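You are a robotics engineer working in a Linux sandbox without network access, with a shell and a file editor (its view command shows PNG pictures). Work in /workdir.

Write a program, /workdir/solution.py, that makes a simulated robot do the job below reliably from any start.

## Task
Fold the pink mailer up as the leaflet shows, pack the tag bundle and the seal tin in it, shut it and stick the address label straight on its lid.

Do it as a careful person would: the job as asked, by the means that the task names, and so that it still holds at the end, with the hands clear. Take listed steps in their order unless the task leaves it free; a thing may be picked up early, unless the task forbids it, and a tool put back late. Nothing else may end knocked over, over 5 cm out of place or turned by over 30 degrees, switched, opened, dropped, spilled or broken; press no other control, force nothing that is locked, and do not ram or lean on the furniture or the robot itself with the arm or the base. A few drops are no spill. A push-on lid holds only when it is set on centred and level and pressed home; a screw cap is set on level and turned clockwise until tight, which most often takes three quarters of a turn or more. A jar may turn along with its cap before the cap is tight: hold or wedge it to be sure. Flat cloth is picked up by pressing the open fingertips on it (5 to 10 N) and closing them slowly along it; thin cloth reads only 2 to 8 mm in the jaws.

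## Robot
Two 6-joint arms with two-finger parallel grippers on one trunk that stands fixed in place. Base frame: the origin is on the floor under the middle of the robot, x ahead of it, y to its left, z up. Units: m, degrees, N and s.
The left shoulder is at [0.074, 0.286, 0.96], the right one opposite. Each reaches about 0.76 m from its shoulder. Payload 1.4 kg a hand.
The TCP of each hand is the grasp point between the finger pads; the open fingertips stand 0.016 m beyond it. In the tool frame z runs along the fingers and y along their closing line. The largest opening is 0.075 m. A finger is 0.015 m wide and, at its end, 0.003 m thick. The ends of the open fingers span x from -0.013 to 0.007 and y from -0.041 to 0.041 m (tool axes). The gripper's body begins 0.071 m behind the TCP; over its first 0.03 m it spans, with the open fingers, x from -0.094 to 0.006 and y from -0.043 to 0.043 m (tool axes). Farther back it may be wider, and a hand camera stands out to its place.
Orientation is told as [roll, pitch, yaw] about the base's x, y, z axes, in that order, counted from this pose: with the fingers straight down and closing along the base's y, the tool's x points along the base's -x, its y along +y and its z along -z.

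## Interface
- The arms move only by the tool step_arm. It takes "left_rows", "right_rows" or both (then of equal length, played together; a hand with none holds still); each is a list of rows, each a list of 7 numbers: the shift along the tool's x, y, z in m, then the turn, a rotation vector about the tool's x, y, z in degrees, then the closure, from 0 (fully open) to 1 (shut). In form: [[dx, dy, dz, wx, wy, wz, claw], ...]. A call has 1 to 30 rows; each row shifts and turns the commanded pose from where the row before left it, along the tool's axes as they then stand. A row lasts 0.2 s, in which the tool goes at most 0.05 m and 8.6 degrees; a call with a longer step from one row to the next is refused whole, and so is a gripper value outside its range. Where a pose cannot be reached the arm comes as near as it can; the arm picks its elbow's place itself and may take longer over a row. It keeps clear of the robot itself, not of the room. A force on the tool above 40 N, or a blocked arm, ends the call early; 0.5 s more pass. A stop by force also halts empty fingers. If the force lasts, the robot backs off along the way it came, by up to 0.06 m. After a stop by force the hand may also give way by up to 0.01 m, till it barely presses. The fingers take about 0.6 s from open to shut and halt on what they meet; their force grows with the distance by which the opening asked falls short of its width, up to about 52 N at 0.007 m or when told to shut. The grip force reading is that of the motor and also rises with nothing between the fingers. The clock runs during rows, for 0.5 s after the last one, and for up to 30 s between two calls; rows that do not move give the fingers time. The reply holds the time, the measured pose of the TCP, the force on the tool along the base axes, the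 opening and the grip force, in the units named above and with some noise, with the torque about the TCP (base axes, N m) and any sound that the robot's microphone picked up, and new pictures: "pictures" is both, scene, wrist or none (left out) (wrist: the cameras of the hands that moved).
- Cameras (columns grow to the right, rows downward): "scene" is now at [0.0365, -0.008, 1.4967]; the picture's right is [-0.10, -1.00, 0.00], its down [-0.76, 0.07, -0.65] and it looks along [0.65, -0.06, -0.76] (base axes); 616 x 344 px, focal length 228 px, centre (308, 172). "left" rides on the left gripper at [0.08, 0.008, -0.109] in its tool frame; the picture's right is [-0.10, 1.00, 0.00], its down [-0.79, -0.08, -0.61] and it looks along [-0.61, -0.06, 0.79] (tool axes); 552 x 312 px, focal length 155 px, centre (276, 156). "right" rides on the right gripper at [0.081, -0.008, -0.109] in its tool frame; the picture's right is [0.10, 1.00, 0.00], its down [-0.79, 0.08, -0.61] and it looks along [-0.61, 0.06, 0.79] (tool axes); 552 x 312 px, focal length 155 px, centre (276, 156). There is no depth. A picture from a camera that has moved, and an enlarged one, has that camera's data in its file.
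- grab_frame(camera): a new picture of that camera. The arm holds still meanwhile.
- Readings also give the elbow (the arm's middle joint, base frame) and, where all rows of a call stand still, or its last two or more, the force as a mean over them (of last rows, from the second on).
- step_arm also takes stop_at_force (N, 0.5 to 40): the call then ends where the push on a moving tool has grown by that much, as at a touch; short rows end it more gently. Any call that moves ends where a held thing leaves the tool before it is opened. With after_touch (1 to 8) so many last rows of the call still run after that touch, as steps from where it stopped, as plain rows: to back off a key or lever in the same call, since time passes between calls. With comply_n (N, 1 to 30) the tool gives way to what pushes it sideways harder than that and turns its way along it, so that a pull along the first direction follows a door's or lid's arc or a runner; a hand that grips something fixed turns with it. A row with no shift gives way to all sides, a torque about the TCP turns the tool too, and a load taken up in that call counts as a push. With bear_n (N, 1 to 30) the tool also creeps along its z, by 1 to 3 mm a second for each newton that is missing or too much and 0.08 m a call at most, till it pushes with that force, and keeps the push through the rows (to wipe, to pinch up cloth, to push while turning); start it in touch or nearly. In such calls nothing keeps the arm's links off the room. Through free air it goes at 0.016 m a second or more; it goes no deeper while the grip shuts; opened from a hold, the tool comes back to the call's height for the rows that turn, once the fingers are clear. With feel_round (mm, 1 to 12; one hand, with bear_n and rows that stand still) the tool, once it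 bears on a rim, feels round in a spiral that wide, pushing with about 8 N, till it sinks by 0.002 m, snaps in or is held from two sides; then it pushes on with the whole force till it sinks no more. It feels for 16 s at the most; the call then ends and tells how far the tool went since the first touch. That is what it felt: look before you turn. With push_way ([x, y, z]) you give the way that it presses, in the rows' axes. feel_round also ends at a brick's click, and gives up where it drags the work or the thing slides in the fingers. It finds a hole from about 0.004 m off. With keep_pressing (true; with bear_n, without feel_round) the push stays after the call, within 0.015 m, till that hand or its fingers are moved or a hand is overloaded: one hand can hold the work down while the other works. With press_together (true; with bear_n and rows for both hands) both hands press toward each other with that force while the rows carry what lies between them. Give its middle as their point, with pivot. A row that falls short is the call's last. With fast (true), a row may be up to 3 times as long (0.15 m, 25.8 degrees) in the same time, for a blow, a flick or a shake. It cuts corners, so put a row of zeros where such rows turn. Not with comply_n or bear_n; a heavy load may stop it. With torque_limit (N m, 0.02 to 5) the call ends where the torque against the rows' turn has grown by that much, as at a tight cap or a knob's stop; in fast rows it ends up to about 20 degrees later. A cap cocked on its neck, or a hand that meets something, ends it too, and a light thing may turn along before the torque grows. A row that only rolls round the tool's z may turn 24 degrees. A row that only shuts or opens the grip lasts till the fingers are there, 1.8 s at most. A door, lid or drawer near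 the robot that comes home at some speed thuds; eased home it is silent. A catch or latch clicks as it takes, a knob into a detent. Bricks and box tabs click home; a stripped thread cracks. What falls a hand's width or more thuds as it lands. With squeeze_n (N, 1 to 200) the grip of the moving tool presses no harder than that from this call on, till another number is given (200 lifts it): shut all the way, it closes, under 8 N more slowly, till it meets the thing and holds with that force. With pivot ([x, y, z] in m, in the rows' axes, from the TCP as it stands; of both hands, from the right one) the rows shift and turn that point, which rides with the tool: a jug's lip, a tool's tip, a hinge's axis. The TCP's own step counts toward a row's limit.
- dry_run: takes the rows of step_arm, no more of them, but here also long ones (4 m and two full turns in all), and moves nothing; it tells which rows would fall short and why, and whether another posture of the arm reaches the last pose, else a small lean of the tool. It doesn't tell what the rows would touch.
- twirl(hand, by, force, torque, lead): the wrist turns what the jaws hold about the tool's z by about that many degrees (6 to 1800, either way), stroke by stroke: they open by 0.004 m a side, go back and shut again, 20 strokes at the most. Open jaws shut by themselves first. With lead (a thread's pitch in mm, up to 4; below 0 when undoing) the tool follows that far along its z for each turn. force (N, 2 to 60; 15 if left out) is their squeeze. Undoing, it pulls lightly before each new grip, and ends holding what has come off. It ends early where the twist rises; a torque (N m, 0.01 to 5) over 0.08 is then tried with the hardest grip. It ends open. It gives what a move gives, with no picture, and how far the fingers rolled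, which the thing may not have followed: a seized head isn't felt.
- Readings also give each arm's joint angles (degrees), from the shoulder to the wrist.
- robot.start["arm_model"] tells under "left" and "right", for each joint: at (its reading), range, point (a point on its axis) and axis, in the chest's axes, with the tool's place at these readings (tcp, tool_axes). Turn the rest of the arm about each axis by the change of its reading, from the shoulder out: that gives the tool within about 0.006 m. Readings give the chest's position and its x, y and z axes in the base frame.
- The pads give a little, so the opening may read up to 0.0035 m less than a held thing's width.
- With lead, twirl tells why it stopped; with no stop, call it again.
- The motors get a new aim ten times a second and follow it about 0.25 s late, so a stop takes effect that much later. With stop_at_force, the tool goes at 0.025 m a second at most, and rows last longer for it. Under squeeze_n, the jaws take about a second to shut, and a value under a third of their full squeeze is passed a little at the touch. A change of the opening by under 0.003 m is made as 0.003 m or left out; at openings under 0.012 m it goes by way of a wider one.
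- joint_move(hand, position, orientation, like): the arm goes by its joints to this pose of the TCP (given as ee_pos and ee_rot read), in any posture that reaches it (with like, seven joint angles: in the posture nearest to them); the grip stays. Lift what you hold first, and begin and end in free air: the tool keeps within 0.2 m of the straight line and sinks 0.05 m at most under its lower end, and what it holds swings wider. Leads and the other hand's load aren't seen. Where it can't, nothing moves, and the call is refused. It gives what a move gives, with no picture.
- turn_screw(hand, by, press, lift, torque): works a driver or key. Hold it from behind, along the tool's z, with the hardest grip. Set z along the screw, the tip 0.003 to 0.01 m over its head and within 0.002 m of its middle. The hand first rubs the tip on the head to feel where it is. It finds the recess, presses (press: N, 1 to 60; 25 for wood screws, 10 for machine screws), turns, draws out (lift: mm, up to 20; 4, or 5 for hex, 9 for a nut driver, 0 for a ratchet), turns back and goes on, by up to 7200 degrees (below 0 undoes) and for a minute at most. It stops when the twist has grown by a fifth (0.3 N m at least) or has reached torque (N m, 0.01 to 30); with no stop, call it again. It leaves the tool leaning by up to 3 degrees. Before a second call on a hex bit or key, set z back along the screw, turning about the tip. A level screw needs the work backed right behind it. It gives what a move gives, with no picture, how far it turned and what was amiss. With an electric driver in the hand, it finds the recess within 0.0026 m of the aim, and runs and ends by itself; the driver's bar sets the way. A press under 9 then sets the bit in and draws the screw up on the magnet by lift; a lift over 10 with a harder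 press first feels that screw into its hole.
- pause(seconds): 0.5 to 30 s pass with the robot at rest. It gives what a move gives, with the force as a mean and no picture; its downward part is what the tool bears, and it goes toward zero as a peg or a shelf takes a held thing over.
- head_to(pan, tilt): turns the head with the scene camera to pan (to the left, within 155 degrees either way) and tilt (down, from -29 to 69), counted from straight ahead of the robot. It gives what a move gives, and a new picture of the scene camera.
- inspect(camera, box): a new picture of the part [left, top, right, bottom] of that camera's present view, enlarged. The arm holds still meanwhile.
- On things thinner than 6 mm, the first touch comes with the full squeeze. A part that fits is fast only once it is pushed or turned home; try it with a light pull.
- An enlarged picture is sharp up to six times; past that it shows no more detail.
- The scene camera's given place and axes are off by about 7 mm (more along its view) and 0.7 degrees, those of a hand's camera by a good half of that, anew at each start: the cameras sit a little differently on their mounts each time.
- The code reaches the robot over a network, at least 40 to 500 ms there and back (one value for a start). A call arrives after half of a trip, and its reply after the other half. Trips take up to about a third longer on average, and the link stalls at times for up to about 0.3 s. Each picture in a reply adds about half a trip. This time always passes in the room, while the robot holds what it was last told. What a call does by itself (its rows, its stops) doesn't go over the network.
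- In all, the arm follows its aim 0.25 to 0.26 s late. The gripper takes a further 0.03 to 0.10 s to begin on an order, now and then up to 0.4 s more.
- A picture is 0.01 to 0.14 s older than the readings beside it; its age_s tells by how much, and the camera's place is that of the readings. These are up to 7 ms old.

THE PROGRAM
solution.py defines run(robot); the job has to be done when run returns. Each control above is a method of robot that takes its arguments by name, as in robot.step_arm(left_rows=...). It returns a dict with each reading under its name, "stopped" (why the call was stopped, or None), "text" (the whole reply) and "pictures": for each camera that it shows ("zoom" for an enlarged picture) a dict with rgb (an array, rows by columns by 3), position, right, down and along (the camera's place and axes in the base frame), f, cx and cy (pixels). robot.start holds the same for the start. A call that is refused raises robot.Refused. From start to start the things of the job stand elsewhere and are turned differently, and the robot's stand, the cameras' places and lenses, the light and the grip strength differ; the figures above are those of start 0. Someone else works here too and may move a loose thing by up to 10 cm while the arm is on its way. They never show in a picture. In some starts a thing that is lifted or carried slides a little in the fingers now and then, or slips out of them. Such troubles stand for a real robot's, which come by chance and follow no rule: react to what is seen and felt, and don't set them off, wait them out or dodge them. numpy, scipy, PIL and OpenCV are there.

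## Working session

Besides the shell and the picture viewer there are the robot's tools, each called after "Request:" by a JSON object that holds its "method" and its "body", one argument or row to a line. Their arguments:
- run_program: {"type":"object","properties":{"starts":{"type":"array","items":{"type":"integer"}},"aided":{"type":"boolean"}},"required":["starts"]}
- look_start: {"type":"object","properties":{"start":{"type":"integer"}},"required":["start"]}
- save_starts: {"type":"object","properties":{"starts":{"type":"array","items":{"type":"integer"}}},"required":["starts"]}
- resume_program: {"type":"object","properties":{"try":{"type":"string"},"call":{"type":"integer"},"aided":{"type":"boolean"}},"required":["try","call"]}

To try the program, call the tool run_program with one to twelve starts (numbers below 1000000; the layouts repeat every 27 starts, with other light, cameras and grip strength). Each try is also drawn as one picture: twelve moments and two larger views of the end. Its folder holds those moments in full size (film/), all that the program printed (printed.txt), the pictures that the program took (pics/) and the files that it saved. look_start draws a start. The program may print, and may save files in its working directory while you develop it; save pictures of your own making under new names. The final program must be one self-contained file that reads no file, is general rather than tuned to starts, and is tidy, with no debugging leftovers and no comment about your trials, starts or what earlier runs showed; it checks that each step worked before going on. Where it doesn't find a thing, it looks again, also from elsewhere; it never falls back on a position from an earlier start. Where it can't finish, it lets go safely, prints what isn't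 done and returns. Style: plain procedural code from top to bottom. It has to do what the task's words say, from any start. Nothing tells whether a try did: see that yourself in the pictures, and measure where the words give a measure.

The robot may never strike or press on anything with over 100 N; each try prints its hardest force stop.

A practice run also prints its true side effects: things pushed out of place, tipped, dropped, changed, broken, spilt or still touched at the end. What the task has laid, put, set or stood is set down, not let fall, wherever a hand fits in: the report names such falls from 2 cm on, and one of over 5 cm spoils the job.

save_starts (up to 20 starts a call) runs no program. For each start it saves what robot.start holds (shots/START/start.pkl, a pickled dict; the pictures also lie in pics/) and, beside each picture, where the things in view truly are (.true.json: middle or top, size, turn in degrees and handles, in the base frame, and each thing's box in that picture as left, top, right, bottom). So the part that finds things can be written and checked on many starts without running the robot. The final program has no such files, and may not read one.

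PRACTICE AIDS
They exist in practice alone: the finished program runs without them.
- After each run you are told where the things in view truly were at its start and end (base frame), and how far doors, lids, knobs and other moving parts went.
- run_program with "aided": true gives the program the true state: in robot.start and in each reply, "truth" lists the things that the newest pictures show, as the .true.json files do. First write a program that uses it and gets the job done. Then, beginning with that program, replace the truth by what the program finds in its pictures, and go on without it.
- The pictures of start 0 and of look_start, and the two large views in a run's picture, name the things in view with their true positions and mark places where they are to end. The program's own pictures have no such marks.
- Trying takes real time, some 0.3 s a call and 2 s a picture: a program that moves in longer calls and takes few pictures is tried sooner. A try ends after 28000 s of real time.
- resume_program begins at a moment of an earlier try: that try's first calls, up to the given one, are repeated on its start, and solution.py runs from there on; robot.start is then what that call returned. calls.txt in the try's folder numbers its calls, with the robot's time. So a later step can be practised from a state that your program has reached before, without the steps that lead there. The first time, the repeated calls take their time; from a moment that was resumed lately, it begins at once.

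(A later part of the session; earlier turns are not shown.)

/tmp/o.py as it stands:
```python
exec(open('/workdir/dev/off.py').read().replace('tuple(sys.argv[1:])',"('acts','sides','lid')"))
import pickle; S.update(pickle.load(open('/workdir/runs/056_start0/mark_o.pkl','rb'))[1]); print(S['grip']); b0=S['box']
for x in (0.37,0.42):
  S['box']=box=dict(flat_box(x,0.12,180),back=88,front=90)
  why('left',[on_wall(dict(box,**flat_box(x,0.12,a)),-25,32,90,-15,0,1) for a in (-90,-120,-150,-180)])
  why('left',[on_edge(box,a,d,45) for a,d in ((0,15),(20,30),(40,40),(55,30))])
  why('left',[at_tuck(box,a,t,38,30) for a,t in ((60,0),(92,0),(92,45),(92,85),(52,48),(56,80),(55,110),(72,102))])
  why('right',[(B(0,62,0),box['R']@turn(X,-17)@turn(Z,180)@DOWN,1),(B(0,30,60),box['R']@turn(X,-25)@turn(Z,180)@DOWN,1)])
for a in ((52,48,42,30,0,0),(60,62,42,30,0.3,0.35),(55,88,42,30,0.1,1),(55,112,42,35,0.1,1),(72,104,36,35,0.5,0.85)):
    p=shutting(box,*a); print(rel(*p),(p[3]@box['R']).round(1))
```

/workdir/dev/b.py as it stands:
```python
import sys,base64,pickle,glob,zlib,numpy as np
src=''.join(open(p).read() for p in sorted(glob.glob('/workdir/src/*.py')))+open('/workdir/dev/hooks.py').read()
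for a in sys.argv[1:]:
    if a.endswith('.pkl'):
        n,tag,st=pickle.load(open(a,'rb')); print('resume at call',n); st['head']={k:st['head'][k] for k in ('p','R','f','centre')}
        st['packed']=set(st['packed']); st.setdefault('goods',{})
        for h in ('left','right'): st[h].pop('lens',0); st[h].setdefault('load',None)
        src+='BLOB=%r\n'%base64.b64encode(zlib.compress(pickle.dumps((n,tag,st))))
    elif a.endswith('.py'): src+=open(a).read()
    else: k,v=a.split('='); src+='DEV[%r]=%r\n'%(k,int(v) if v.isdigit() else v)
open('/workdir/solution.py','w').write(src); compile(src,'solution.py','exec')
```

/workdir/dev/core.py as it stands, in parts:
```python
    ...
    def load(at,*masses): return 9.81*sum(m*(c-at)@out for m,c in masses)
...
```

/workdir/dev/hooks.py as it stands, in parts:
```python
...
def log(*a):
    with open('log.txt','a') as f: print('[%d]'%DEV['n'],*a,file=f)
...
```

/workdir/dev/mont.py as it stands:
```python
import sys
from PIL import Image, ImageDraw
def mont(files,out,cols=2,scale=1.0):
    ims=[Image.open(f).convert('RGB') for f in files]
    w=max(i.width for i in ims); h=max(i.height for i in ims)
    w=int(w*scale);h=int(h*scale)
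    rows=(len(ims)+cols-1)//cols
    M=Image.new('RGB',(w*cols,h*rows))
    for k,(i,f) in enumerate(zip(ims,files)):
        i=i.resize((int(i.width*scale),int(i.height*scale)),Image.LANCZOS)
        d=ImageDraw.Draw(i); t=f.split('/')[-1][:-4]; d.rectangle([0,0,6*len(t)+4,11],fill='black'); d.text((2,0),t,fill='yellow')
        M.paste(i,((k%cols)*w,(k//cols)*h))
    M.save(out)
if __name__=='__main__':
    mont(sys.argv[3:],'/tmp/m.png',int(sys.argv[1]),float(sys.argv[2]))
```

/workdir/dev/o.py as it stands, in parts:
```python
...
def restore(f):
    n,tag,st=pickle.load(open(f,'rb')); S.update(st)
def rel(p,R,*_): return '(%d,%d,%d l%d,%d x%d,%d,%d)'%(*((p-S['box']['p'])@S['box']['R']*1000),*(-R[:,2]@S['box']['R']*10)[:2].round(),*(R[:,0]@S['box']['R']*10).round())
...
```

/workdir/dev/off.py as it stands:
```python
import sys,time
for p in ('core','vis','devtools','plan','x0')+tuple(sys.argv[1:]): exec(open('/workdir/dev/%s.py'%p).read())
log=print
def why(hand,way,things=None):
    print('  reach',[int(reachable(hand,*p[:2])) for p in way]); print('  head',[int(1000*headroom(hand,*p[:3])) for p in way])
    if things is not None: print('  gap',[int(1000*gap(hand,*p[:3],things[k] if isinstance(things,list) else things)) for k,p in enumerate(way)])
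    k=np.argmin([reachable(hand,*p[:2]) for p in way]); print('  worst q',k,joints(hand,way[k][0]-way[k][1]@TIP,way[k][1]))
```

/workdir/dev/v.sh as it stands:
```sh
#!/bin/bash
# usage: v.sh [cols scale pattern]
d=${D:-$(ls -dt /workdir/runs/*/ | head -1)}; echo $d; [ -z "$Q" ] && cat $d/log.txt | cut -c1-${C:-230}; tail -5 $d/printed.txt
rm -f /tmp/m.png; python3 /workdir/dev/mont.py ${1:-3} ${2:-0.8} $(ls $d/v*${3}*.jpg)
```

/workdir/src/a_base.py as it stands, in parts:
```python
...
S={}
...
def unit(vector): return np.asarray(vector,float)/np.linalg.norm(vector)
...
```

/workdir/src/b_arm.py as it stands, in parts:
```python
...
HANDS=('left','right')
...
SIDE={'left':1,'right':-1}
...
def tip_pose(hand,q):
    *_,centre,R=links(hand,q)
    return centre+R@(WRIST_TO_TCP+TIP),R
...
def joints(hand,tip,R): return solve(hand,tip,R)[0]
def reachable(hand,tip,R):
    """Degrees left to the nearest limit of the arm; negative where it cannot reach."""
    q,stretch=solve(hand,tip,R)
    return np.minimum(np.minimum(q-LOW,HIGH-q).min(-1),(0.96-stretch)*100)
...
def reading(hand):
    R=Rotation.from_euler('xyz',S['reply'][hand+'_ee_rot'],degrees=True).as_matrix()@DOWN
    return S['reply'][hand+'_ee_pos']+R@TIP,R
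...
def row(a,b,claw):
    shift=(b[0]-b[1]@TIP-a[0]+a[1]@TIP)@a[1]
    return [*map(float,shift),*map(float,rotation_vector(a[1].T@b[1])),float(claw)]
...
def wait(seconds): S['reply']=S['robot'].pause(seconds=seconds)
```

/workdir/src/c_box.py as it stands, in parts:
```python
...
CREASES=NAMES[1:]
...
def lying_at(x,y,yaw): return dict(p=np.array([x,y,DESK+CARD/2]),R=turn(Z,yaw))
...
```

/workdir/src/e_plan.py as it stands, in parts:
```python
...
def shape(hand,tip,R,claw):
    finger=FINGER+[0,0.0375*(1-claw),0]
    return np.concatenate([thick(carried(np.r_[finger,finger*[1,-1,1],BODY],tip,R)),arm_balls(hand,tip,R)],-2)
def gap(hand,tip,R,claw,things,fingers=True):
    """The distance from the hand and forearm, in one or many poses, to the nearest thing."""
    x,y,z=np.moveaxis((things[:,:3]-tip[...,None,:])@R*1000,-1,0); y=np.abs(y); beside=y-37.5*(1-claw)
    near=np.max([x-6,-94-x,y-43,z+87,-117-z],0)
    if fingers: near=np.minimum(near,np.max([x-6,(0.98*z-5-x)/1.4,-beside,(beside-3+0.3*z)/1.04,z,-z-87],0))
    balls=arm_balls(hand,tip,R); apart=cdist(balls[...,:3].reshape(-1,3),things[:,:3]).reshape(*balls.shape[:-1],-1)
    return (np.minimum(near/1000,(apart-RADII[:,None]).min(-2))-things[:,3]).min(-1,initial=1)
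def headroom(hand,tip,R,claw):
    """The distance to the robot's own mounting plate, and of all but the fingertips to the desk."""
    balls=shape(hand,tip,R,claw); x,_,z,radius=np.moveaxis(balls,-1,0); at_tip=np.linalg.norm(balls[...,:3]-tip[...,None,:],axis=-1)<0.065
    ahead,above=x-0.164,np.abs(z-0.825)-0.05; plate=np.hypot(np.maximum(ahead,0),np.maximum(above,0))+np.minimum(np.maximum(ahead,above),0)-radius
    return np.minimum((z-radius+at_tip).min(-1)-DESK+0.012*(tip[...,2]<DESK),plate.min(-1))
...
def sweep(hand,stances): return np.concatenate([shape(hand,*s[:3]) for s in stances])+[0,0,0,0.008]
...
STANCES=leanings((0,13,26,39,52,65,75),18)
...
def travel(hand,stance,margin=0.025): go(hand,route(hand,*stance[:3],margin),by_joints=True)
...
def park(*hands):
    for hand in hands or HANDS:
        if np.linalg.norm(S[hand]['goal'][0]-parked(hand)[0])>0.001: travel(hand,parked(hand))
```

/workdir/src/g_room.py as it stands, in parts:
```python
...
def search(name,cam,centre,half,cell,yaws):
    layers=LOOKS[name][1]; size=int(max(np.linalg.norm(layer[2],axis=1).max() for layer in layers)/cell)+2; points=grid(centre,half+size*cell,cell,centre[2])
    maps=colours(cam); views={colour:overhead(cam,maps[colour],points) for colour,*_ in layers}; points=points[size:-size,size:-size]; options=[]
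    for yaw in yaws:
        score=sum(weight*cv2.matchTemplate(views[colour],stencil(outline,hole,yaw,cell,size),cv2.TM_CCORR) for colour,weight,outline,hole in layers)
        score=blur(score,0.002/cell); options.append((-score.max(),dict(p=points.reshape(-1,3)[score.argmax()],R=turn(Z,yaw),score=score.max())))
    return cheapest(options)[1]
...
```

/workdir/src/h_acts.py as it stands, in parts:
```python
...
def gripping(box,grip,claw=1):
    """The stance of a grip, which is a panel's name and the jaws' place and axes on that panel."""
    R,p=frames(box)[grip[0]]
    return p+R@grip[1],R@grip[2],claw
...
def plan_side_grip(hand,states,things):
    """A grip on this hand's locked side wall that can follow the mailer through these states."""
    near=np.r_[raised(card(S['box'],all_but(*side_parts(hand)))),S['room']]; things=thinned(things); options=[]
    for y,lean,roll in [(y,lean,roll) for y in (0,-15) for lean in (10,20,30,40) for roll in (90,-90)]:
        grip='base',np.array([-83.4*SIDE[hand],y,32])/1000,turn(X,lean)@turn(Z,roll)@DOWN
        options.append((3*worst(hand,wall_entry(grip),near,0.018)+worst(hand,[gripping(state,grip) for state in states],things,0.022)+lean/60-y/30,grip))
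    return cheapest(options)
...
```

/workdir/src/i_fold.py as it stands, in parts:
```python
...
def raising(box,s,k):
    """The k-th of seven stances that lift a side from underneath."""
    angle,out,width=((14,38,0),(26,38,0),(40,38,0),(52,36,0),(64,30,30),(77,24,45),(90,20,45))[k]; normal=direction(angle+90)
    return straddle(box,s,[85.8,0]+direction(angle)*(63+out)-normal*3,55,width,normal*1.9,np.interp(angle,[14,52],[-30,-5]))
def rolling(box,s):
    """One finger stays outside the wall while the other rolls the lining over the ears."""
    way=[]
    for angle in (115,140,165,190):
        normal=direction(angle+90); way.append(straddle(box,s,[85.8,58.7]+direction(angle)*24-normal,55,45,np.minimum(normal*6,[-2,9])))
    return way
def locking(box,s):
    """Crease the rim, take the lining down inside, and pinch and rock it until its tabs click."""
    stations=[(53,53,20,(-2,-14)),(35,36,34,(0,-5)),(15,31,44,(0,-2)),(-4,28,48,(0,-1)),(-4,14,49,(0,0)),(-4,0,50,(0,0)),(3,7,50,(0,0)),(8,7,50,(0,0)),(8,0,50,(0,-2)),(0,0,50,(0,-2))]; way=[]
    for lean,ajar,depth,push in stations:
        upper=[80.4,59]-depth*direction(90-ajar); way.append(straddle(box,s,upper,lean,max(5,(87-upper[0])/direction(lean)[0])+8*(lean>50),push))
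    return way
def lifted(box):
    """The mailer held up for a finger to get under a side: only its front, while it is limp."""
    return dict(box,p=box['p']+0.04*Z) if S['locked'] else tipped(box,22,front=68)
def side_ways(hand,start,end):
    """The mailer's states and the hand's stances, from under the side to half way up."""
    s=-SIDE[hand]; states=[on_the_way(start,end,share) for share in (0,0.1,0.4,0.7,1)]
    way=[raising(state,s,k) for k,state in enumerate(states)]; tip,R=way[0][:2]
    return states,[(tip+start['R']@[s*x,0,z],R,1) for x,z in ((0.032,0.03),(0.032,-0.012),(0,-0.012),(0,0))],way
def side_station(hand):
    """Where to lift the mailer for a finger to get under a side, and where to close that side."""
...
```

Request:
{"method": "resume_program", "body": {
  "try": "083_start2",
  "call": 284,
  "aided": true
}}

```text
start 2: the program ran to its end; ended at 872 s after 93 calls; force stops 0; side effects: none; picture: runs/085_start2/film.png
truly, at the start (base frame, m): pink mailer middle [0.4, 0.095, 0.751], turned -115.0 degrees; tag bundle middle [0.546, -0.283, 0.768], turned 75.0 degrees; pink mailer inside top [0.404, 0.093, 0.752], turned -115.0 degrees; seal tin middle [0.621, -0.303, 0.767], turned 75.0 degrees; address label middle [0.459, -0.259, 0.834], turned 75.0 degrees; pink mailer right front ear middle [0.279, 0.033, 0.751], turned to -0.0 degrees (shut 90.0, open 0.0); pink mailer front wall middle [0.324, 0.131, 0.751], turned to 0.0 degrees (shut 90.0, open 0.0); pink mailer right outer wall middle [0.351, -0.009, 0.751], turned to -0.0 degrees (shut 90.0, open 0.0); pink mailer right wall top middle [0.337, -0.037, 0.751], turned to -0.0 degrees (shut 90.0, open 0.0); pink mailer right inner wall middle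 [0.324, -0.065, 0.751], turned to 0.0 degrees (shut 90.0, open 0.0); pink mailer right back ear middle [0.429, -0.038, 0.751], turned to 0.0 degrees (shut 90.0, open 0.0); pink mailer left front ear middle [0.372, 0.228, 0.751], turned to -0.0 degrees (shut 90.0, open 0.0); pink mailer back wall middle [0.477, 0.058, 0.751], turned to -0.0 degrees (shut 90.0, open 0.0); pink mailer left outer wall middle [0.45, 0.199, 0.751], turned to -0.0 degrees (shut 90.0, open 0.0); pink mailer left wall top middle [0.463, 0.227, 0.751], turned to 0.0 degrees (shut 90.0, open 0.0); pink mailer right lid wing middle [0.512, -0.068, 0.751], turned to 0.0 degrees (shut 90.0, open 0.0)
truly, at the end (base frame, m): pink mailer middle [0.39, 0.182, 0.751], turned -86.0 degrees; tag bundle middle [0.546, -0.283, 0.768], turned 75.0 degrees; pink mailer inside top [0.394, 0.182, 0.752], turned -86.0 degrees; seal tin middle [0.621, -0.303, 0.767], turned 75.0 degrees; address label middle [0.459, -0.259, 0.834], turned 75.0 degrees; pink mailer right outer wall middle [0.397, 0.078, 0.774], turned to 50.7 degrees (shut 90.0, open 0.0); pink mailer right front ear middle [0.364, 0.094, 0.779], turned to 85.4 degrees (shut 90.0, open 0.0); pink mailer right wall top middle [0.399, 0.06, 0.798], turned to 61.1 degrees (shut 90.0, open 0.0); pink mailer right inner wall middle [0.397, 0.082, 0.82], turned to 25.7 degrees (shut 90.0, open 0.0); pink mailer right back ear middle [0.429, 0.099, 0.78], turned to 84.8 degrees (shut 90.0, open 0.0); pink mailer front wall middle [0.333, 0.178, 0.78], turned to 87.6 degrees (shut 90.0, open 0.0); pink mailer right lid wing middle [0.459, 0.087, 0.865], turned to 0.2 degrees (shut 90.0, open 0.0); pink mailer back wall middle [0.448, 0.186, 0.78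], turned to 86.9 degrees (shut 90.0, open 0.0); pink mailer lid middle [0.452, 0.186, 0.864], turned to 0.1 degrees (shut 90.0, open 0.0); pink mailer left inner wall middle [0.385, 0.263, 0.781], turned to 90.7 degrees (shut 90.0, open 0.0); pink mailer left front ear middle [0.352, 0.263, 0.779], turned to 89.5 degrees (shut 90.0, open 0.0)
truly, parts that move: pink mailer right front ear turns from 90 (shut) to 0 (open) degrees: -0 at the start, -0 to 138.5 on the way, 85.4 at the end; pink mailer front wall turns from 90 (shut) to 0 (open) degrees: 0 at the start, -6.5 to 89.7 on the way, 87.6 at the end; pink mailer right outer wall turns from 90 (shut) to 0 (open) degrees: -0 at the start, -0 to 90.5 on the way, 50.7 at the end; pink mailer right wall top turns from 90 (shut) to 0 (open) degrees: -0 at the start, -0.2 to 104.4 on the way, 61.1 at the end; pink mailer right inner wall turns from 90 (shut) to 0 (open) degrees: 0 at the start, 0 to 50.9 on the way, 25.7 at the end; pink mailer right back ear turns from 90 (shut) to 0 (open) degrees: 0 at the start, -9.6 to 136.1 on the way, 84.8 at the end; pink mailer left front ear turns from 90 (shut) to 0 (open) degrees: -0 at the start, -0 to 137 on the way, 89.5 at the end; pink mailer back wall turns from 90 (shut) to 0 (open) degrees: -0 at the start, -1.5 to 108.1 on the way, 86.9 at the end
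While trying to close the right side, the arms were stopped: out of reach.
While letting go, the arms were stopped: out of reach.
While letting go, the arms were stopped: out of reach.
While letting go, the arms were stopped: out of reach.
```

```bash
cd /workdir && C=150 dev/v.sh 4 0.6 | grep -v 'held thing'
```

```text
/workdir/runs/085_start2/
[284] #### sleft  t=683 real=907
[284] == close the left side
[284] close the left side cost 0.0
[284] hold the mailer cost 6.7
[289] grip right front [ 0.02  -0.088  0.   ] opening 0.0017
[291]     peek T(403 147 774 -90 t23)  front 66 back 75 lid 7 RFE 81 RBE 79 LFE 80 LBE 81
[301]   look (391 142 -91 t0) 0.82 T(400 139 751 -92 t0)  front 89 back 75/82 lid 7/0 RFE 81 RBE 79 LFE 85 LBE 81 LW 38
[301] push the back wall upright cost 0.7
[306]     peek T(400 139 751 -92 t0)  front 89 back 92 lid 11 RFE 81 RBE 79 LFE 85 LBE 88 LG 12
[316]     peek T(400 139 751 -91 t0)  front 89 back 83 RFE 81 RBE 79 LFE 90 LBE 90 LW 90 LR 72 LL 51 LG 12
[318]     peek T(400 139 751 -92 t0)  front 89 back 84 RFE 81 RBE 79 LFE 90 LBE 90 LW 90 LR 91 LL 36 LG 12
[321]     peek T(400 139 751 -91 t0)  front 89 back 86 RFE 81 RBE 79 LFE 90 LBE 90 LW 90 LR 98 LL 59 LG 10
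[330]   SOUND heard: click, click
[332] heard heard: click, click
[333]     peek T(401 141 751 -91 t0)  front 89 back 87 RFE 81 RBE 79 LFE 90 LBE 90 LW 90 LR 89 LL 91 LG 10
[341]   look (388 149 -90 t0) 0.87 T(397 145 751 -91 t0)  RFE ?/82 RBE ?/77 LG 8
[341] #### sright  t=797 real=1203
[341] == close the right side
[341] close the right side cost 0.8
[341] hold the mailer cost 2.0
[345] grip left base [-0.083 -0.015  0.032] opening 0.0059
[347]     peek T(397 225 790 -90 t0)  front 89 back 87 RFE 81 RBE 79 LFE 90 LBE 90 LW 90 LR 89 LL 91 LG 8
[357]   look (388 158 -88 t0) 0.74 T(398 154 751 -89 t0)  RFE 84 RBE 83/91 RW ?/42 LG 8/42
[366]     peek T(398 154 751 -89 t0)  front 88 back 87 RFE 90 RBE 90 RW 90 RR 104 RL 15 LFE 90 LBE 90 LW 90 LR 90 LL 91
[368]     peek T(398 154 751 -89 t0)  front 88 back 87 RFE 90 RBE 90 RW 90 RR 104 RL 22 LFE 90 LBE 90 LW 90 LR 90 LL 91
[370] STOP ['right hand out of reach, approached as far as the arm can: row 7 (row 7: the arm would meet the other arm; short by 0.002 m and 4.0 degre
[370] SNAG the arms were stopped: out of reach
[371] STOP ['right hand out of reach, approached as far as the arm can: row 1 (row 1: the arm would meet the other arm; short by 0.004 m and 1.0 degre
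[372] STOP ['right hand out of reach, approached as far as the arm can: row 1 (row 1: the arm would meet the other arm; short by 0.004 m and 1.0 degre
[373] STOP ['right hand out of reach, approached as far as the arm can: row 1 (row 1: the arm would meet the other arm; short by 0.005 m and 1.0 degre
[377]   look (381 185 -86 t0) 0.81 T(390 182 751 -86 t0)  RFE 85/93 RBE 85/91 RW 51 RR 61 RL 26/29 LG ?/7
[377] FAILED        ^^^^^^^^^^^^^^^^^^^^^^^^^^^^^^^^^^^^^
RuntimeError: could not close the right side

While trying to close the right side, the arms were stopped: out of reach.
While letting go, the arms were stopped: out of reach.
While letting go, the arms were stopped: out of reach.
While letting go, the arms were stopped: out of reach.
```

```bash
cd /workdir && grep -n '^\[37[01]\]' runs/085_start2/raw.txt | cut -c1-700; grep -h 'meet the other' -r runs/*/raw.txt runs/*/log.txt | cut -c1-60 | sort | uniq -c | head; cat > /tmp/t.py <<'E'
exec(open('/workdir/dev/o.py').read())
restore('/workdir/runs/085_start2/mark_sright.pkl')
hand='right'; other='left'; s=1
start,end=side_station(hand); states=side_ways(hand,start,end)[0]
way=[raising(end,s,4)]+rolling(end,s)+locking(end,s)
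things=np.r_[sweep(hand,way),S['room']]
c,grip=plan_side_grip(other,[lifted(start)]+states,things)
g=gripping(end,grip); print(rel(*g), g[1][:,2])
for st in way:
    a=shape(hand,*st[:3]); b=shape(other,*g); d=cdist(a[:,:3],b[:,:3])-a[:,3:]-b[:,3]; i,j=np.unravel_index(d.argmin(),d.shape)
    print(rel(*st),int(d.min()*1000),i,j,len(a),int(1000*gap(hand,*st[:3],b)))
E
python3 /tmp/t.py; ls runs/085_start2/ | head -60
```

```text
86:[370] step_arm []
87:[371] step_arm []
      1 [104] right hand would fall short: row 23, 24, 25, 26, 27, 2
      1 [12]   !! stop None ['left hand out of reach, approached as 
      1 [13]   !! stop None ['left hand out of reach, approached as 
      1 [14]   !! stop None ['left hand out of reach, approached as 
      1 [15]   !! stop None ['left hand out of reach, approached as 
      1 [16]   !! stop None ['right hand out of reach, approached as
      1 [17]   !! stop None ['right hand out of reach, approached as
      1 [18]   !! stop None ['right hand out of reach, approached as
      1 [19]   !! stop None ['right hand out of reach, approached as
      1 [20]   !! stop None ['right hand out of reach, approached as
close the right side cost 0.8
(-84,-18,32 l0,-5 x0,-9,-5) [ 0.5    0.    -0.866]
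(136,-6,69 l8,-4 x-3,-9,-2) 172 0 36 67 135
(88,-7,62 l8,-4 x-3,-9,-2) 122 0 36 67 95
(79,-7,56 l8,-4 x-3,-9,-2) 116 0 36 67 93
(74,-7,47 l8,-4 x-3,-9,-2) 115 0 36 67 92
(73,-7,37 l8,-4 x-3,-9,-2) 120 0 36 67 97
(76,-7,28 l7,-4 x-3,-9,-2) 126 3 36 67 102
(72,-7,22 l5,-4 x-2,-9,-3) 119 9 36 67 97
(71,-7,17 l2,-4 x-1,-9,-4) 86 60 60 67 83
(71,-7,17 l-1,-4 x0,-9,-4) 23 60 60 67 23
(76,-7,12 l-1,-4 x0,-9,-4) 29 60 60 67 29
(82,-7,9 l-1,-4 x0,-9,-4) 36 60 60 67 36
(79,-7,9 l1,-4 x0,-9,-4) 55 60 60 67 55
(79,-7,8 l1,-4 x0,-9,-4) 72 60 60 67 71
(82,-7,8 l1,-4 x0,-9,-4) 75 60 60 67 75
(82,-7,9 l0,-4 x0,-9,-4) 48 60 60 67 48
calls.txt
film
film.png
log.txt
look301.pkl
look341.pkl
look357.pkl
look377.pkl
mark_sleft.pkl
mark_sright.pkl
pics
printed.txt
raw.txt
solution.py
v291_001_peek.jpg
v301_002_look.jpg
v306_003_peek.jpg
v316_004_peek.jpg
v318_005_peek.jpg
v321_006_peek.jpg
v333_007_peek.jpg
v341_008_look.jpg
v347_009_peek.jpg
v357_010_look.jpg
v366_011_peek.jpg
v368_012_peek.jpg
v377_013_look.jpg
```

```bash
cd /workdir && cat > /tmp/x.py <<'E'
def experiment():
    S['box']=dict(lying_at(0.45,0.1,-90),**dict.fromkeys(CREASES,0)); S['head flaw']=(np.zeros(6),Z); park()
    rng=np.random.default_rng(1); data=[]; base={h:reading(h) for h in HANDS}
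    def g(P): 
        a=shape('left',*P['left'],1); b=shape('right',*P['right'],1); return (cdist(a[:,:3],b[:,:3])-a[:,3:]-b[:,3]).min()
    ST=STANCES[STANCES[:,2,2]<-0.35]
    while len(data)<420:
        c=np.array([rng.uniform(0.33,0.48),rng.uniform(0.0,0.2),rng.uniform(0.8,0.9)]); P={h:(c+rng.normal(0,0.04,3)+Y*SIDE[h]*0.04,ST[rng.integers(len(ST))]) for h in HANDS}
        if min(reachable(h,*P[h]) for h in HANDS)<10 or min(headroom(h,*P[h],1) for h in HANDS)<0.03: continue
        d=unit(Y+rng.normal(0,0.3,3)); at=lambda t:{h:(P[h][0]+d*SIDE[h]*t/2,P[h][1]) for h in HANDS}
        ts=np.arange(0.3,-0.1,-0.004); gs=[]
        for t in ts:
            gs.append(g(at(t)))
            if gs[-1]<-0.015: break
        if gs[0]<0.09 or gs[-1]>-0.015: continue
        ts=ts[:len(gs)][-25:]; poses=[at(ts[0]+0.12)]+[at(t) for t in ts]
        if min(min(reachable(h,*p[h]),headroom(h,*p[h],1)*300) for h in HANDS for p in poses)<6: continue
        rows={}
        for h in HANDS:
            qa,qb=joints(h,*base[h]),joints(h,*poses[0][h]); line=[S[h]['told']]+[tip_pose(h,qa+(qb-qa)*k/4) for k in (1,2,3)]+[p[h] for p in poses]; rows[h+'_rows']=[row(a,b,1) for a,b in zip(line,line[1:])]
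        try: text=S['robot'].dry_run(**rows)['text']
        except Exception as e: text='EXC '+str(e)
        data.append((poses,text))
        if len(data)<4: log(text[:600])
    pickle.dump(data,open('dry.pkl','wb'))
E
python3 dev/b.py /tmp/x.py
```

```text
(no output)
```

Request:
{"method": "run_program", "body": {
  "starts": [0],
  "aided": true
}}

```text
start 0: the program ran to its end; ended at 137 s after 422 calls; force stops 0; side effects: none; picture: runs/086_start0/film.png
truly, at the start (base frame, m): pink mailer middle [0.428, 0.124, 0.751], turned -103.0 degrees; tag bundle middle [0.436, -0.348, 0.768], turned -18.0 degrees; pink mailer inside top [0.432, 0.123, 0.752], turned -103.0 degrees; seal tin middle [0.412, -0.421, 0.767], turned -18.0 degrees; address label middle [0.464, -0.262, 0.834], turned -18.0 degrees; pink mailer right front ear middle [0.322, 0.038, 0.751], turned to -0.0 degrees (shut 90.0, open 0.0); pink mailer front wall middle [0.345, 0.143, 0.751], turned to 0.0 degrees (shut 90.0, open 0.0); pink mailer right outer wall middle [0.401, 0.012, 0.751], turned to -0.0 degrees (shut 90.0, open 0.0); pink mailer right wall top middle [0.394, -0.019, 0.751], turned to 0.0 degrees (shut 90.0, open 0.0); pink mailer right inner wall middle [0.387, -0.049, 0.751], turned to 0.0 degrees (shut 90.0, open 0.0); pink mailer right back ear middle [0.484, -0.001, 0.751], turned to 0.0 degrees (shut 90.0, open 0.0); pink mailer left front ear middle [0.371, 0.248, 0.751], turned to -0.0 degrees (shut 90.0, open 0.0); pink mailer back wall middle [0.511, 0.104, 0.751], turned to -0.0 degrees (shut 90.0, open 0.0); pink mailer left outer wall middle [0.454, 0.236, 0.751], turned to -0.0 degrees (shut 90.0, open 0.0); pink mailer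 left wall top middle [0.461, 0.266, 0.751], turned to 0.0 degrees (shut 90.0, open 0.0); label feeder middle [0.476, -0.223, 0.796], turned -18.0 degrees
truly, at the end (base frame, m): pink mailer middle [0.428, 0.124, 0.751], turned -103.0 degrees; tag bundle middle [0.436, -0.348, 0.768], turned -18.0 degrees; pink mailer inside top [0.432, 0.123, 0.752], turned -103.0 degrees; seal tin middle [0.412, -0.421, 0.767], turned -18.0 degrees; address label middle [0.464, -0.262, 0.834], turned -18.0 degrees; pink mailer left front ear middle [0.371, 0.248, 0.751], turned to -0.0 degrees (shut 90.0, open 0.0); swap goods board middle [0.45, -0.305, 0.754], turned -18.0 degrees; pink mailer left inner wall middle [0.468, 0.296, 0.751], turned to 0.0 degrees (shut 90.0, open 0.0); pink mailer left wall top middle [0.461, 0.266, 0.751], turned to 0.0 degrees (shut 90.0, open 0.0); label feeder middle [0.476, -0.223, 0.796], turned -18.0 degrees; pink mailer left outer wall middle [0.454, 0.236, 0.751], turned to -0.0 degrees (shut 90.0, open 0.0); pink mailer front wall middle [0.345, 0.143, 0.751], turned to 0.0 degrees (shut 90.0, open 0.0)
truly, parts that move: pink mailer right front ear turns from 90 (shut) to 0 (open) degrees: -0 at the start, -0 to -0 on the way, -0 at the end; pink mailer front wall turns from 90 (shut) to 0 (open) degrees: 0 at the start, 0 to 0 on the way, 0 at the end; pink mailer right outer wall turns from 90 (shut) to 0 (open) degrees: -0 at the start, -0 to -0 on the way, -0 at the end; pink mailer right wall top turns from 90 (shut) to 0 (open) degrees: 0 at the start, 0 to 0 on the way, 0 at the end; pink mailer right inner wall turns from 90 (shut) to 0 (open) degrees: 0 at the start, 0 to 0 on the way, 0 at the end; pink mailer right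 back ear turns from 90 (shut) to 0 (open) degrees: 0 at the start, 0 to 0 on the way, 0 at the end; pink mailer left front ear turns from 90 (shut) to 0 (open) degrees: -0 at the start, -0 to -0 on the way, -0 at the end; pink mailer back wall turns from 90 (shut) to 0 (open) degrees: -0 at the start, -0 to -0 on the way, -0 at the end
```

```bash
cd /workdir && cat runs/086_start0/log.txt | cut -c1-700
```

```text
[3] every row is in reach
[4] every row is in reach
[5] every row is in reach
[422] FINISHED real=211
```

```bash
cd /workdir && cat > /tmp/t.py <<'E'
exec(open('/workdir/dev/o.py').read())
D=pickle.load(open('/workdir/runs/086_start0/dry.pkl','rb'))
from collections import Counter
print(Counter(re.sub(r'[\d.]+,? ?','',t)[:130] for p,t in D).most_common(8))
for p,t in D[:40]:
    if 'other' in t: print(t[:330])
E
python3 /tmp/t.py
```

```text
[('every row is in reach', 417), ('left hand would fall short: row (row : the arm would meet the other arm; short by m and degrees; another posture of the arm reache', 3)]
```

```bash
cd /workdir && cat > /tmp/x.py <<'E'
def experiment():
    S['box']=dict(lying_at(0.45,0.1,-90),**dict.fromkeys(CREASES,0)); S['head flaw']=(np.zeros(6),Z); park()
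    rng=np.random.default_rng(1); data=[]; h='right'; base=reading(h)
    ST=STANCES[STANCES[:,2,2]<-0.35]
    for _ in range(45):
        while True:
            L=np.array([rng.uniform(0.33,0.45),rng.uniform(0.05,0.18),rng.uniform(0.83,0.88)]),STANCES[STANCES[:,2,2]<-0.7][rng.integers((STANCES[:,2,2]<-0.7).sum())]
            if reachable('left',*L)>15 and headroom('left',*L,1)>0.04: break
        travel('left',(*L,1)); wait(0.6); L=reading('left'); a=shape('left',*L,1)
        def g(P):
            b=shape(h,*P,1); return (cdist(a[:,:3],b[:,:3])-a[:,3:]-b[:,3]).min()
        n=0
        for _ in range(400):
            P=L[0]+rng.normal(0,0.05,3)*[1,1,0.6]-0.05*Y,ST[rng.integers(len(ST))]
            if reachable(h,*P)<10 or headroom(h,*P,1)<0.03: continue
            d=unit(Y+rng.normal(0,0.3,3)); at=lambda t:(P[0]-d*t,P[1]); ts=np.arange(0.3,-0.1,-0.004); gs=[]
            for t in ts:
                gs.append(g(at(t)))
                if gs[-1]<-0.025: break
            if gs[0]<0.09 or gs[-1]>-0.025: continue
            ts=ts[:len(gs)][-26:]; poses=[at(ts[0]+0.08)]+[at(t) for t in ts]
            if min(min(reachable(h,*p),headroom(h,*p,1)*300) for p in poses)<6: continue
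            qa,qb=joints(h,*base),joints(h,*poses[0]); line=[S[h]['told']]+[tip_pose(h,qa+(qb-qa)*k/4) for k in (1,2,3)]+poses
            try: text=S['robot'].dry_run(right_rows=[row(u,v,1) for u,v in zip(line,line[1:])])['text']
            except Exception as e: text='EXC '+str(e)
            data.append((L,line[1:],text)); n+=1
            if n>=10: break
    pickle.dump(data,open('dry.pkl','wb'))
E
python3 dev/b.py /tmp/x.py
```

```text
(no output)
```

Request:
{"method": "run_program", "body": {
  "starts": [0],
  "aided": true
}}

```text
start 0: the program ran to its end; ended at 362 s after 536 calls; force stops 0; side effects: none; picture: runs/087_start0/film.png
truly, at the start (base frame, m): pink mailer middle [0.428, 0.124, 0.751], turned -103.0 degrees; tag bundle middle [0.436, -0.348, 0.768], turned -18.0 degrees; pink mailer inside top [0.432, 0.123, 0.752], turned -103.0 degrees; seal tin middle [0.412, -0.421, 0.767], turned -18.0 degrees; address label middle [0.464, -0.262, 0.834], turned -18.0 degrees; pink mailer right front ear middle [0.322, 0.038, 0.751], turned to -0.0 degrees (shut 90.0, open 0.0); pink mailer front wall middle [0.345, 0.143, 0.751], turned to 0.0 degrees (shut 90.0, open 0.0); pink mailer right outer wall middle [0.401, 0.012, 0.751], turned to -0.0 degrees (shut 90.0, open 0.0); pink mailer right wall top middle [0.394, -0.019, 0.751], turned to 0.0 degrees (shut 90.0, open 0.0); pink mailer right inner wall middle [0.387, -0.049, 0.751], turned to 0.0 degrees (shut 90.0, open 0.0); pink mailer right back ear middle [0.484, -0.001, 0.751], turned to 0.0 degrees (shut 90.0, open 0.0); pink mailer left front ear middle [0.371, 0.248, 0.751], turned to -0.0 degrees (shut 90.0, open 0.0); pink mailer back wall middle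 [0.511, 0.104, 0.751], turned to -0.0 degrees (shut 90.0, open 0.0); pink mailer left outer wall middle [0.454, 0.236, 0.751], turned to -0.0 degrees (shut 90.0, open 0.0); pink mailer left wall top middle [0.461, 0.266, 0.751], turned to 0.0 degrees (shut 90.0, open 0.0); label feeder middle [0.476, -0.223, 0.796], turned -18.0 degrees
truly, at the end (base frame, m): pink mailer middle [0.428, 0.124, 0.751], turned -103.0 degrees; tag bundle middle [0.436, -0.348, 0.768], turned -18.0 degrees; pink mailer inside top [0.432, 0.123, 0.752], turned -103.0 degrees; seal tin middle [0.412, -0.421, 0.767], turned -18.0 degrees; address label middle [0.464, -0.262, 0.834], turned -18.0 degrees; pink mailer front wall middle [0.345, 0.143, 0.751], turned to 0.0 degrees (shut 90.0, open 0.0); pink mailer back wall middle [0.511, 0.104, 0.751], turned to -0.0 degrees (shut 90.0, open 0.0); pink mailer right outer wall middle [0.401, 0.012, 0.751], turned to -0.0 degrees (shut 90.0, open 0.0); pink mailer right front ear middle [0.322, 0.038, 0.751], turned to -0.0 degrees (shut 90.0, open 0.0); pink mailer left outer wall middle [0.454, 0.236, 0.751], turned to -0.0 degrees (shut 90.0, open 0.0); pink mailer right wall top middle [0.394, -0.019, 0.751], turned to 0.0 degrees (shut 90.0, open 0.0); pink mailer left front ear middle [0.371, 0.248, 0.751], turned to -0.0 degrees (shut 90.0, open 0.0); pink mailer right back ear middle [0.484, -0.001, 0.751], turned to 0.0 degrees (shut 90.0, open 0.0); pink mailer left wall top middle [0.461, 0.266, 0.751], turned to 0.0 degrees (shut 90.0, open 0.0); pink mailer right inner wall middle [0.387, -0.049, 0.751], turned to 0.0 degrees (shut 90.0, open 0.0); pink mailer lid middle [0.592, 0.085, 0.751], turned to 0.0 degrees (shut 90.0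, open 0.0)
truly, parts that move: pink mailer right front ear turns from 90 (shut) to 0 (open) degrees: -0 at the start, -0 to -0 on the way, -0 at the end; pink mailer front wall turns from 90 (shut) to 0 (open) degrees: 0 at the start, 0 to 0 on the way, 0 at the end; pink mailer right outer wall turns from 90 (shut) to 0 (open) degrees: -0 at the start, -0 to -0 on the way, -0 at the end; pink mailer right wall top turns from 90 (shut) to 0 (open) degrees: 0 at the start, 0 to 0 on the way, 0 at the end; pink mailer right inner wall turns from 90 (shut) to 0 (open) degrees: 0 at the start, 0 to 0 on the way, 0 at the end; pink mailer right back ear turns from 90 (shut) to 0 (open) degrees: 0 at the start, 0 to 0 on the way, 0 at the end; pink mailer left front ear turns from 90 (shut) to 0 (open) degrees: -0 at the start, -0 to -0 on the way, -0 at the end; pink mailer back wall turns from 90 (shut) to 0 (open) degrees: -0 at the start, -0 to -0 on the way, -0 at the end
```

```bash
cd /workdir && cat runs/087_start0/log.txt | cut -c1-400; cat > /tmp/t.py <<'E'
exec(open('/workdir/dev/o.py').read())
D=pickle.load(open('/workdir/runs/087_start0/dry.pkl','rb'))
from collections import Counter,defaultdict
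print(Counter(re.sub(r'[\d.]+,? ?','',t)[:100] for _,p,t in D).most_common(4))
def part(i): return 'fing' if i<30 else 'body' if i<54 else ['b130','b160','cam','cam2','cam3','centre','motor','wrist','f1','f2','f3','f4','elbow'][i-54]
G=defaultdict(list); none=[]
for L,line,t in D:
    m=re.search(r'\(row (\d+): the arm would meet',t)
    a=shape('left',*L,1)
    k=int(m[1])-1 if m else len(line)-1
    b=shape('right',*line[k],1); d=cdist(a[:,:3],b[:,:3])-a[:,3:]-b[:,3]; i,j=np.unravel_index(d.argmin(),d.shape)
    if m and k>4: G[tuple(sorted((part(i),part(j))))].append(int(d.min()*1000))
    else: none.append((k,part(i),part(j),int(d.min()*1000)))
for k,v in sorted(G.items()): print(k,sorted(v))
print(len(none),none[:30])
E
python3 /tmp/t.py
```

```text
[536] FINISHED real=374
[('right hand would fall short: row (row : the arm would meet the other arm; short by m and degrees; no', 358), ('every row is in reach', 78), ('right hand would fall short: row (row : the arm would meet the other arm; short by m and degrees; an', 7), ("right hand would fall short: row (row : the arm would meet the robot's body; short by m and degrees;", 1)]
('b130', 'body') [-25, -24, -23, -17, -17, -17, -16, -16, -15, -15, -15, -13, -12, -12, -12, -12, -11, -10, -9, -9, -8, -8, -6, -5, -4, -3, -3, -2, -1, -1, 0, 2, 2, 2, 3, 3, 3, 4, 6, 9]
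('b130', 'cam') [-24, -21, -20, -16, -16, -14]
('b130', 'cam2') [-25, -19]
('b130', 'fing') [-26, -23, -22, -19, -16, -13, -12, -12, -11, -11, -8, -8]
('b160', 'body') [-27, -19, -18, -17, -13, -12, -4, -2, 0]
('b160', 'cam') [-27, -26, -24, -23, -22, -21, -21, -21, -11]
('b160', 'fing') [2]
('b160', 'motor') [6]
('body', 'body') [3, 3, 5, 7, 8, 9, 13, 13, 16]
('body', 'cam') [-12, -12, -8, 0, 0]
('body', 'cam2') [-2, 4]
('body', 'cam3') [0]
('body', 'centre') [-10, -8, -6, -3, -2, -1, 0, 13, 18]
('body', 'fing') [6, 6, 7, 8, 8, 11]
('body', 'motor') [-21, -19, -18, -16, -15, -15, -15, -15, -15, -14, -14, -13, -13, -13, -13, -12, -11, -11, -9, -9, -9, -9, -9, -9, -8, -7, -7, -7, -6, -5, -5, -4, -3, -3, -2, -2, -2, -2, -2, -1, -1, -1, -1, 0, 0, 0, 1, 1, 1, 1, 1, 2, 2, 2, 3, 3, 3, 4, 4, 4, 4, 4, 5, 5, 5, 5, 6, 6, 7, 7, 8, 9, 9, 9, 9, 9, 10, 10, 10, 10, 11, 11, 11, 12, 12, 12, 13, 13, 13, 13, 14, 16, 19, 19, 21, 21, 24]
('cam', 'cam') [0, 8]
('cam', 'cam2') [-23, -10, -9]
('cam', 'centre') [-27, -24, -23, -20, -16, -9]
('cam', 'fing') [-11, -7]
('cam', 'motor') [-28, -27, -27, -26, -26, -26, -26, -25, -25, -24, -24, -23, -23, -22, -22, -22, -22, -22, -21, -21, -21, -19, -19, -19, -18, -18, -18, -17, -17, -16, -16, -15, -15, -13, -13, -13, -12, -12, -12, -11, -9, -8, -7, -6, -5, -5, -3, -2, -1, 0, 0, 1, 5]
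('cam2', 'fing') [-9]
('cam2', 'motor') [-21, -14, -10, -9, -9, -8, -2]
('cam3', 'fing') [-14]
('cam3', 'motor') [-1, 1]
('centre', 'motor') [-2, -1, 1, 2, 3, 4, 4, 4, 5, 6, 6, 6, 12, 28]
('f1', 'motor') [9, 13]
('f2', 'wrist') [-10]
('fing', 'fing') [2, 4, 5]
('fing', 'motor') [3, 12, 16, 17, 17]
('motor', 'motor') [-2, -1, -1, 1, 1, 2, 2, 2, 3, 4, 4, 4, 4, 5, 6, 6, 6, 6, 7, 7, 7, 7, 7, 8, 8, 9, 9, 10, 10, 11, 15, 15, 16, 17, 18, 21]
('motor', 'wrist') [21]
96 [(4, 'motor', 'motor', 2), (29, 'cam', 'cam', -28), (29, 'b130', 'cam', -26), (4, 'motor', 'body', -5), (29, 'body', 'b130', -28), (29, 'b130', 'cam', -26), (29, 'b130', 'fing', -25), (29, 'body', 'b130', -25), (29, 'cam', 'b130', -27), (29, 'cam', 'centre', -25), (29, 'cam', 'motor', -25), (29, 'cam', 'cam', -26), (29, 'cam2', 'cam', -25), (29, 'cam', 'b130', -28), (29, 'cam', 'cam', -25), (29, 'b160', 'cam', -26), (29, 'b130', 'body', -25), (29, 'fing', 'b130', -25), (4, 'b130', 'body', -5), (29, 'motor', 'cam', -25), (4, 'motor', 'centre', 6), (2, 'motor', 'body', 1), (4, 'motor', 'centre', 8), (29, 'cam', 'b130', -25), (29, 'cam', 'b130', -26), (4, 'cam', 'motor', -19), (29, 'cam', 'b130', -25), (29, 'cam', 'b130', -25), (29, 'cam', 'cam', -26), (29, 'cam', 'b130', -25)]
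```

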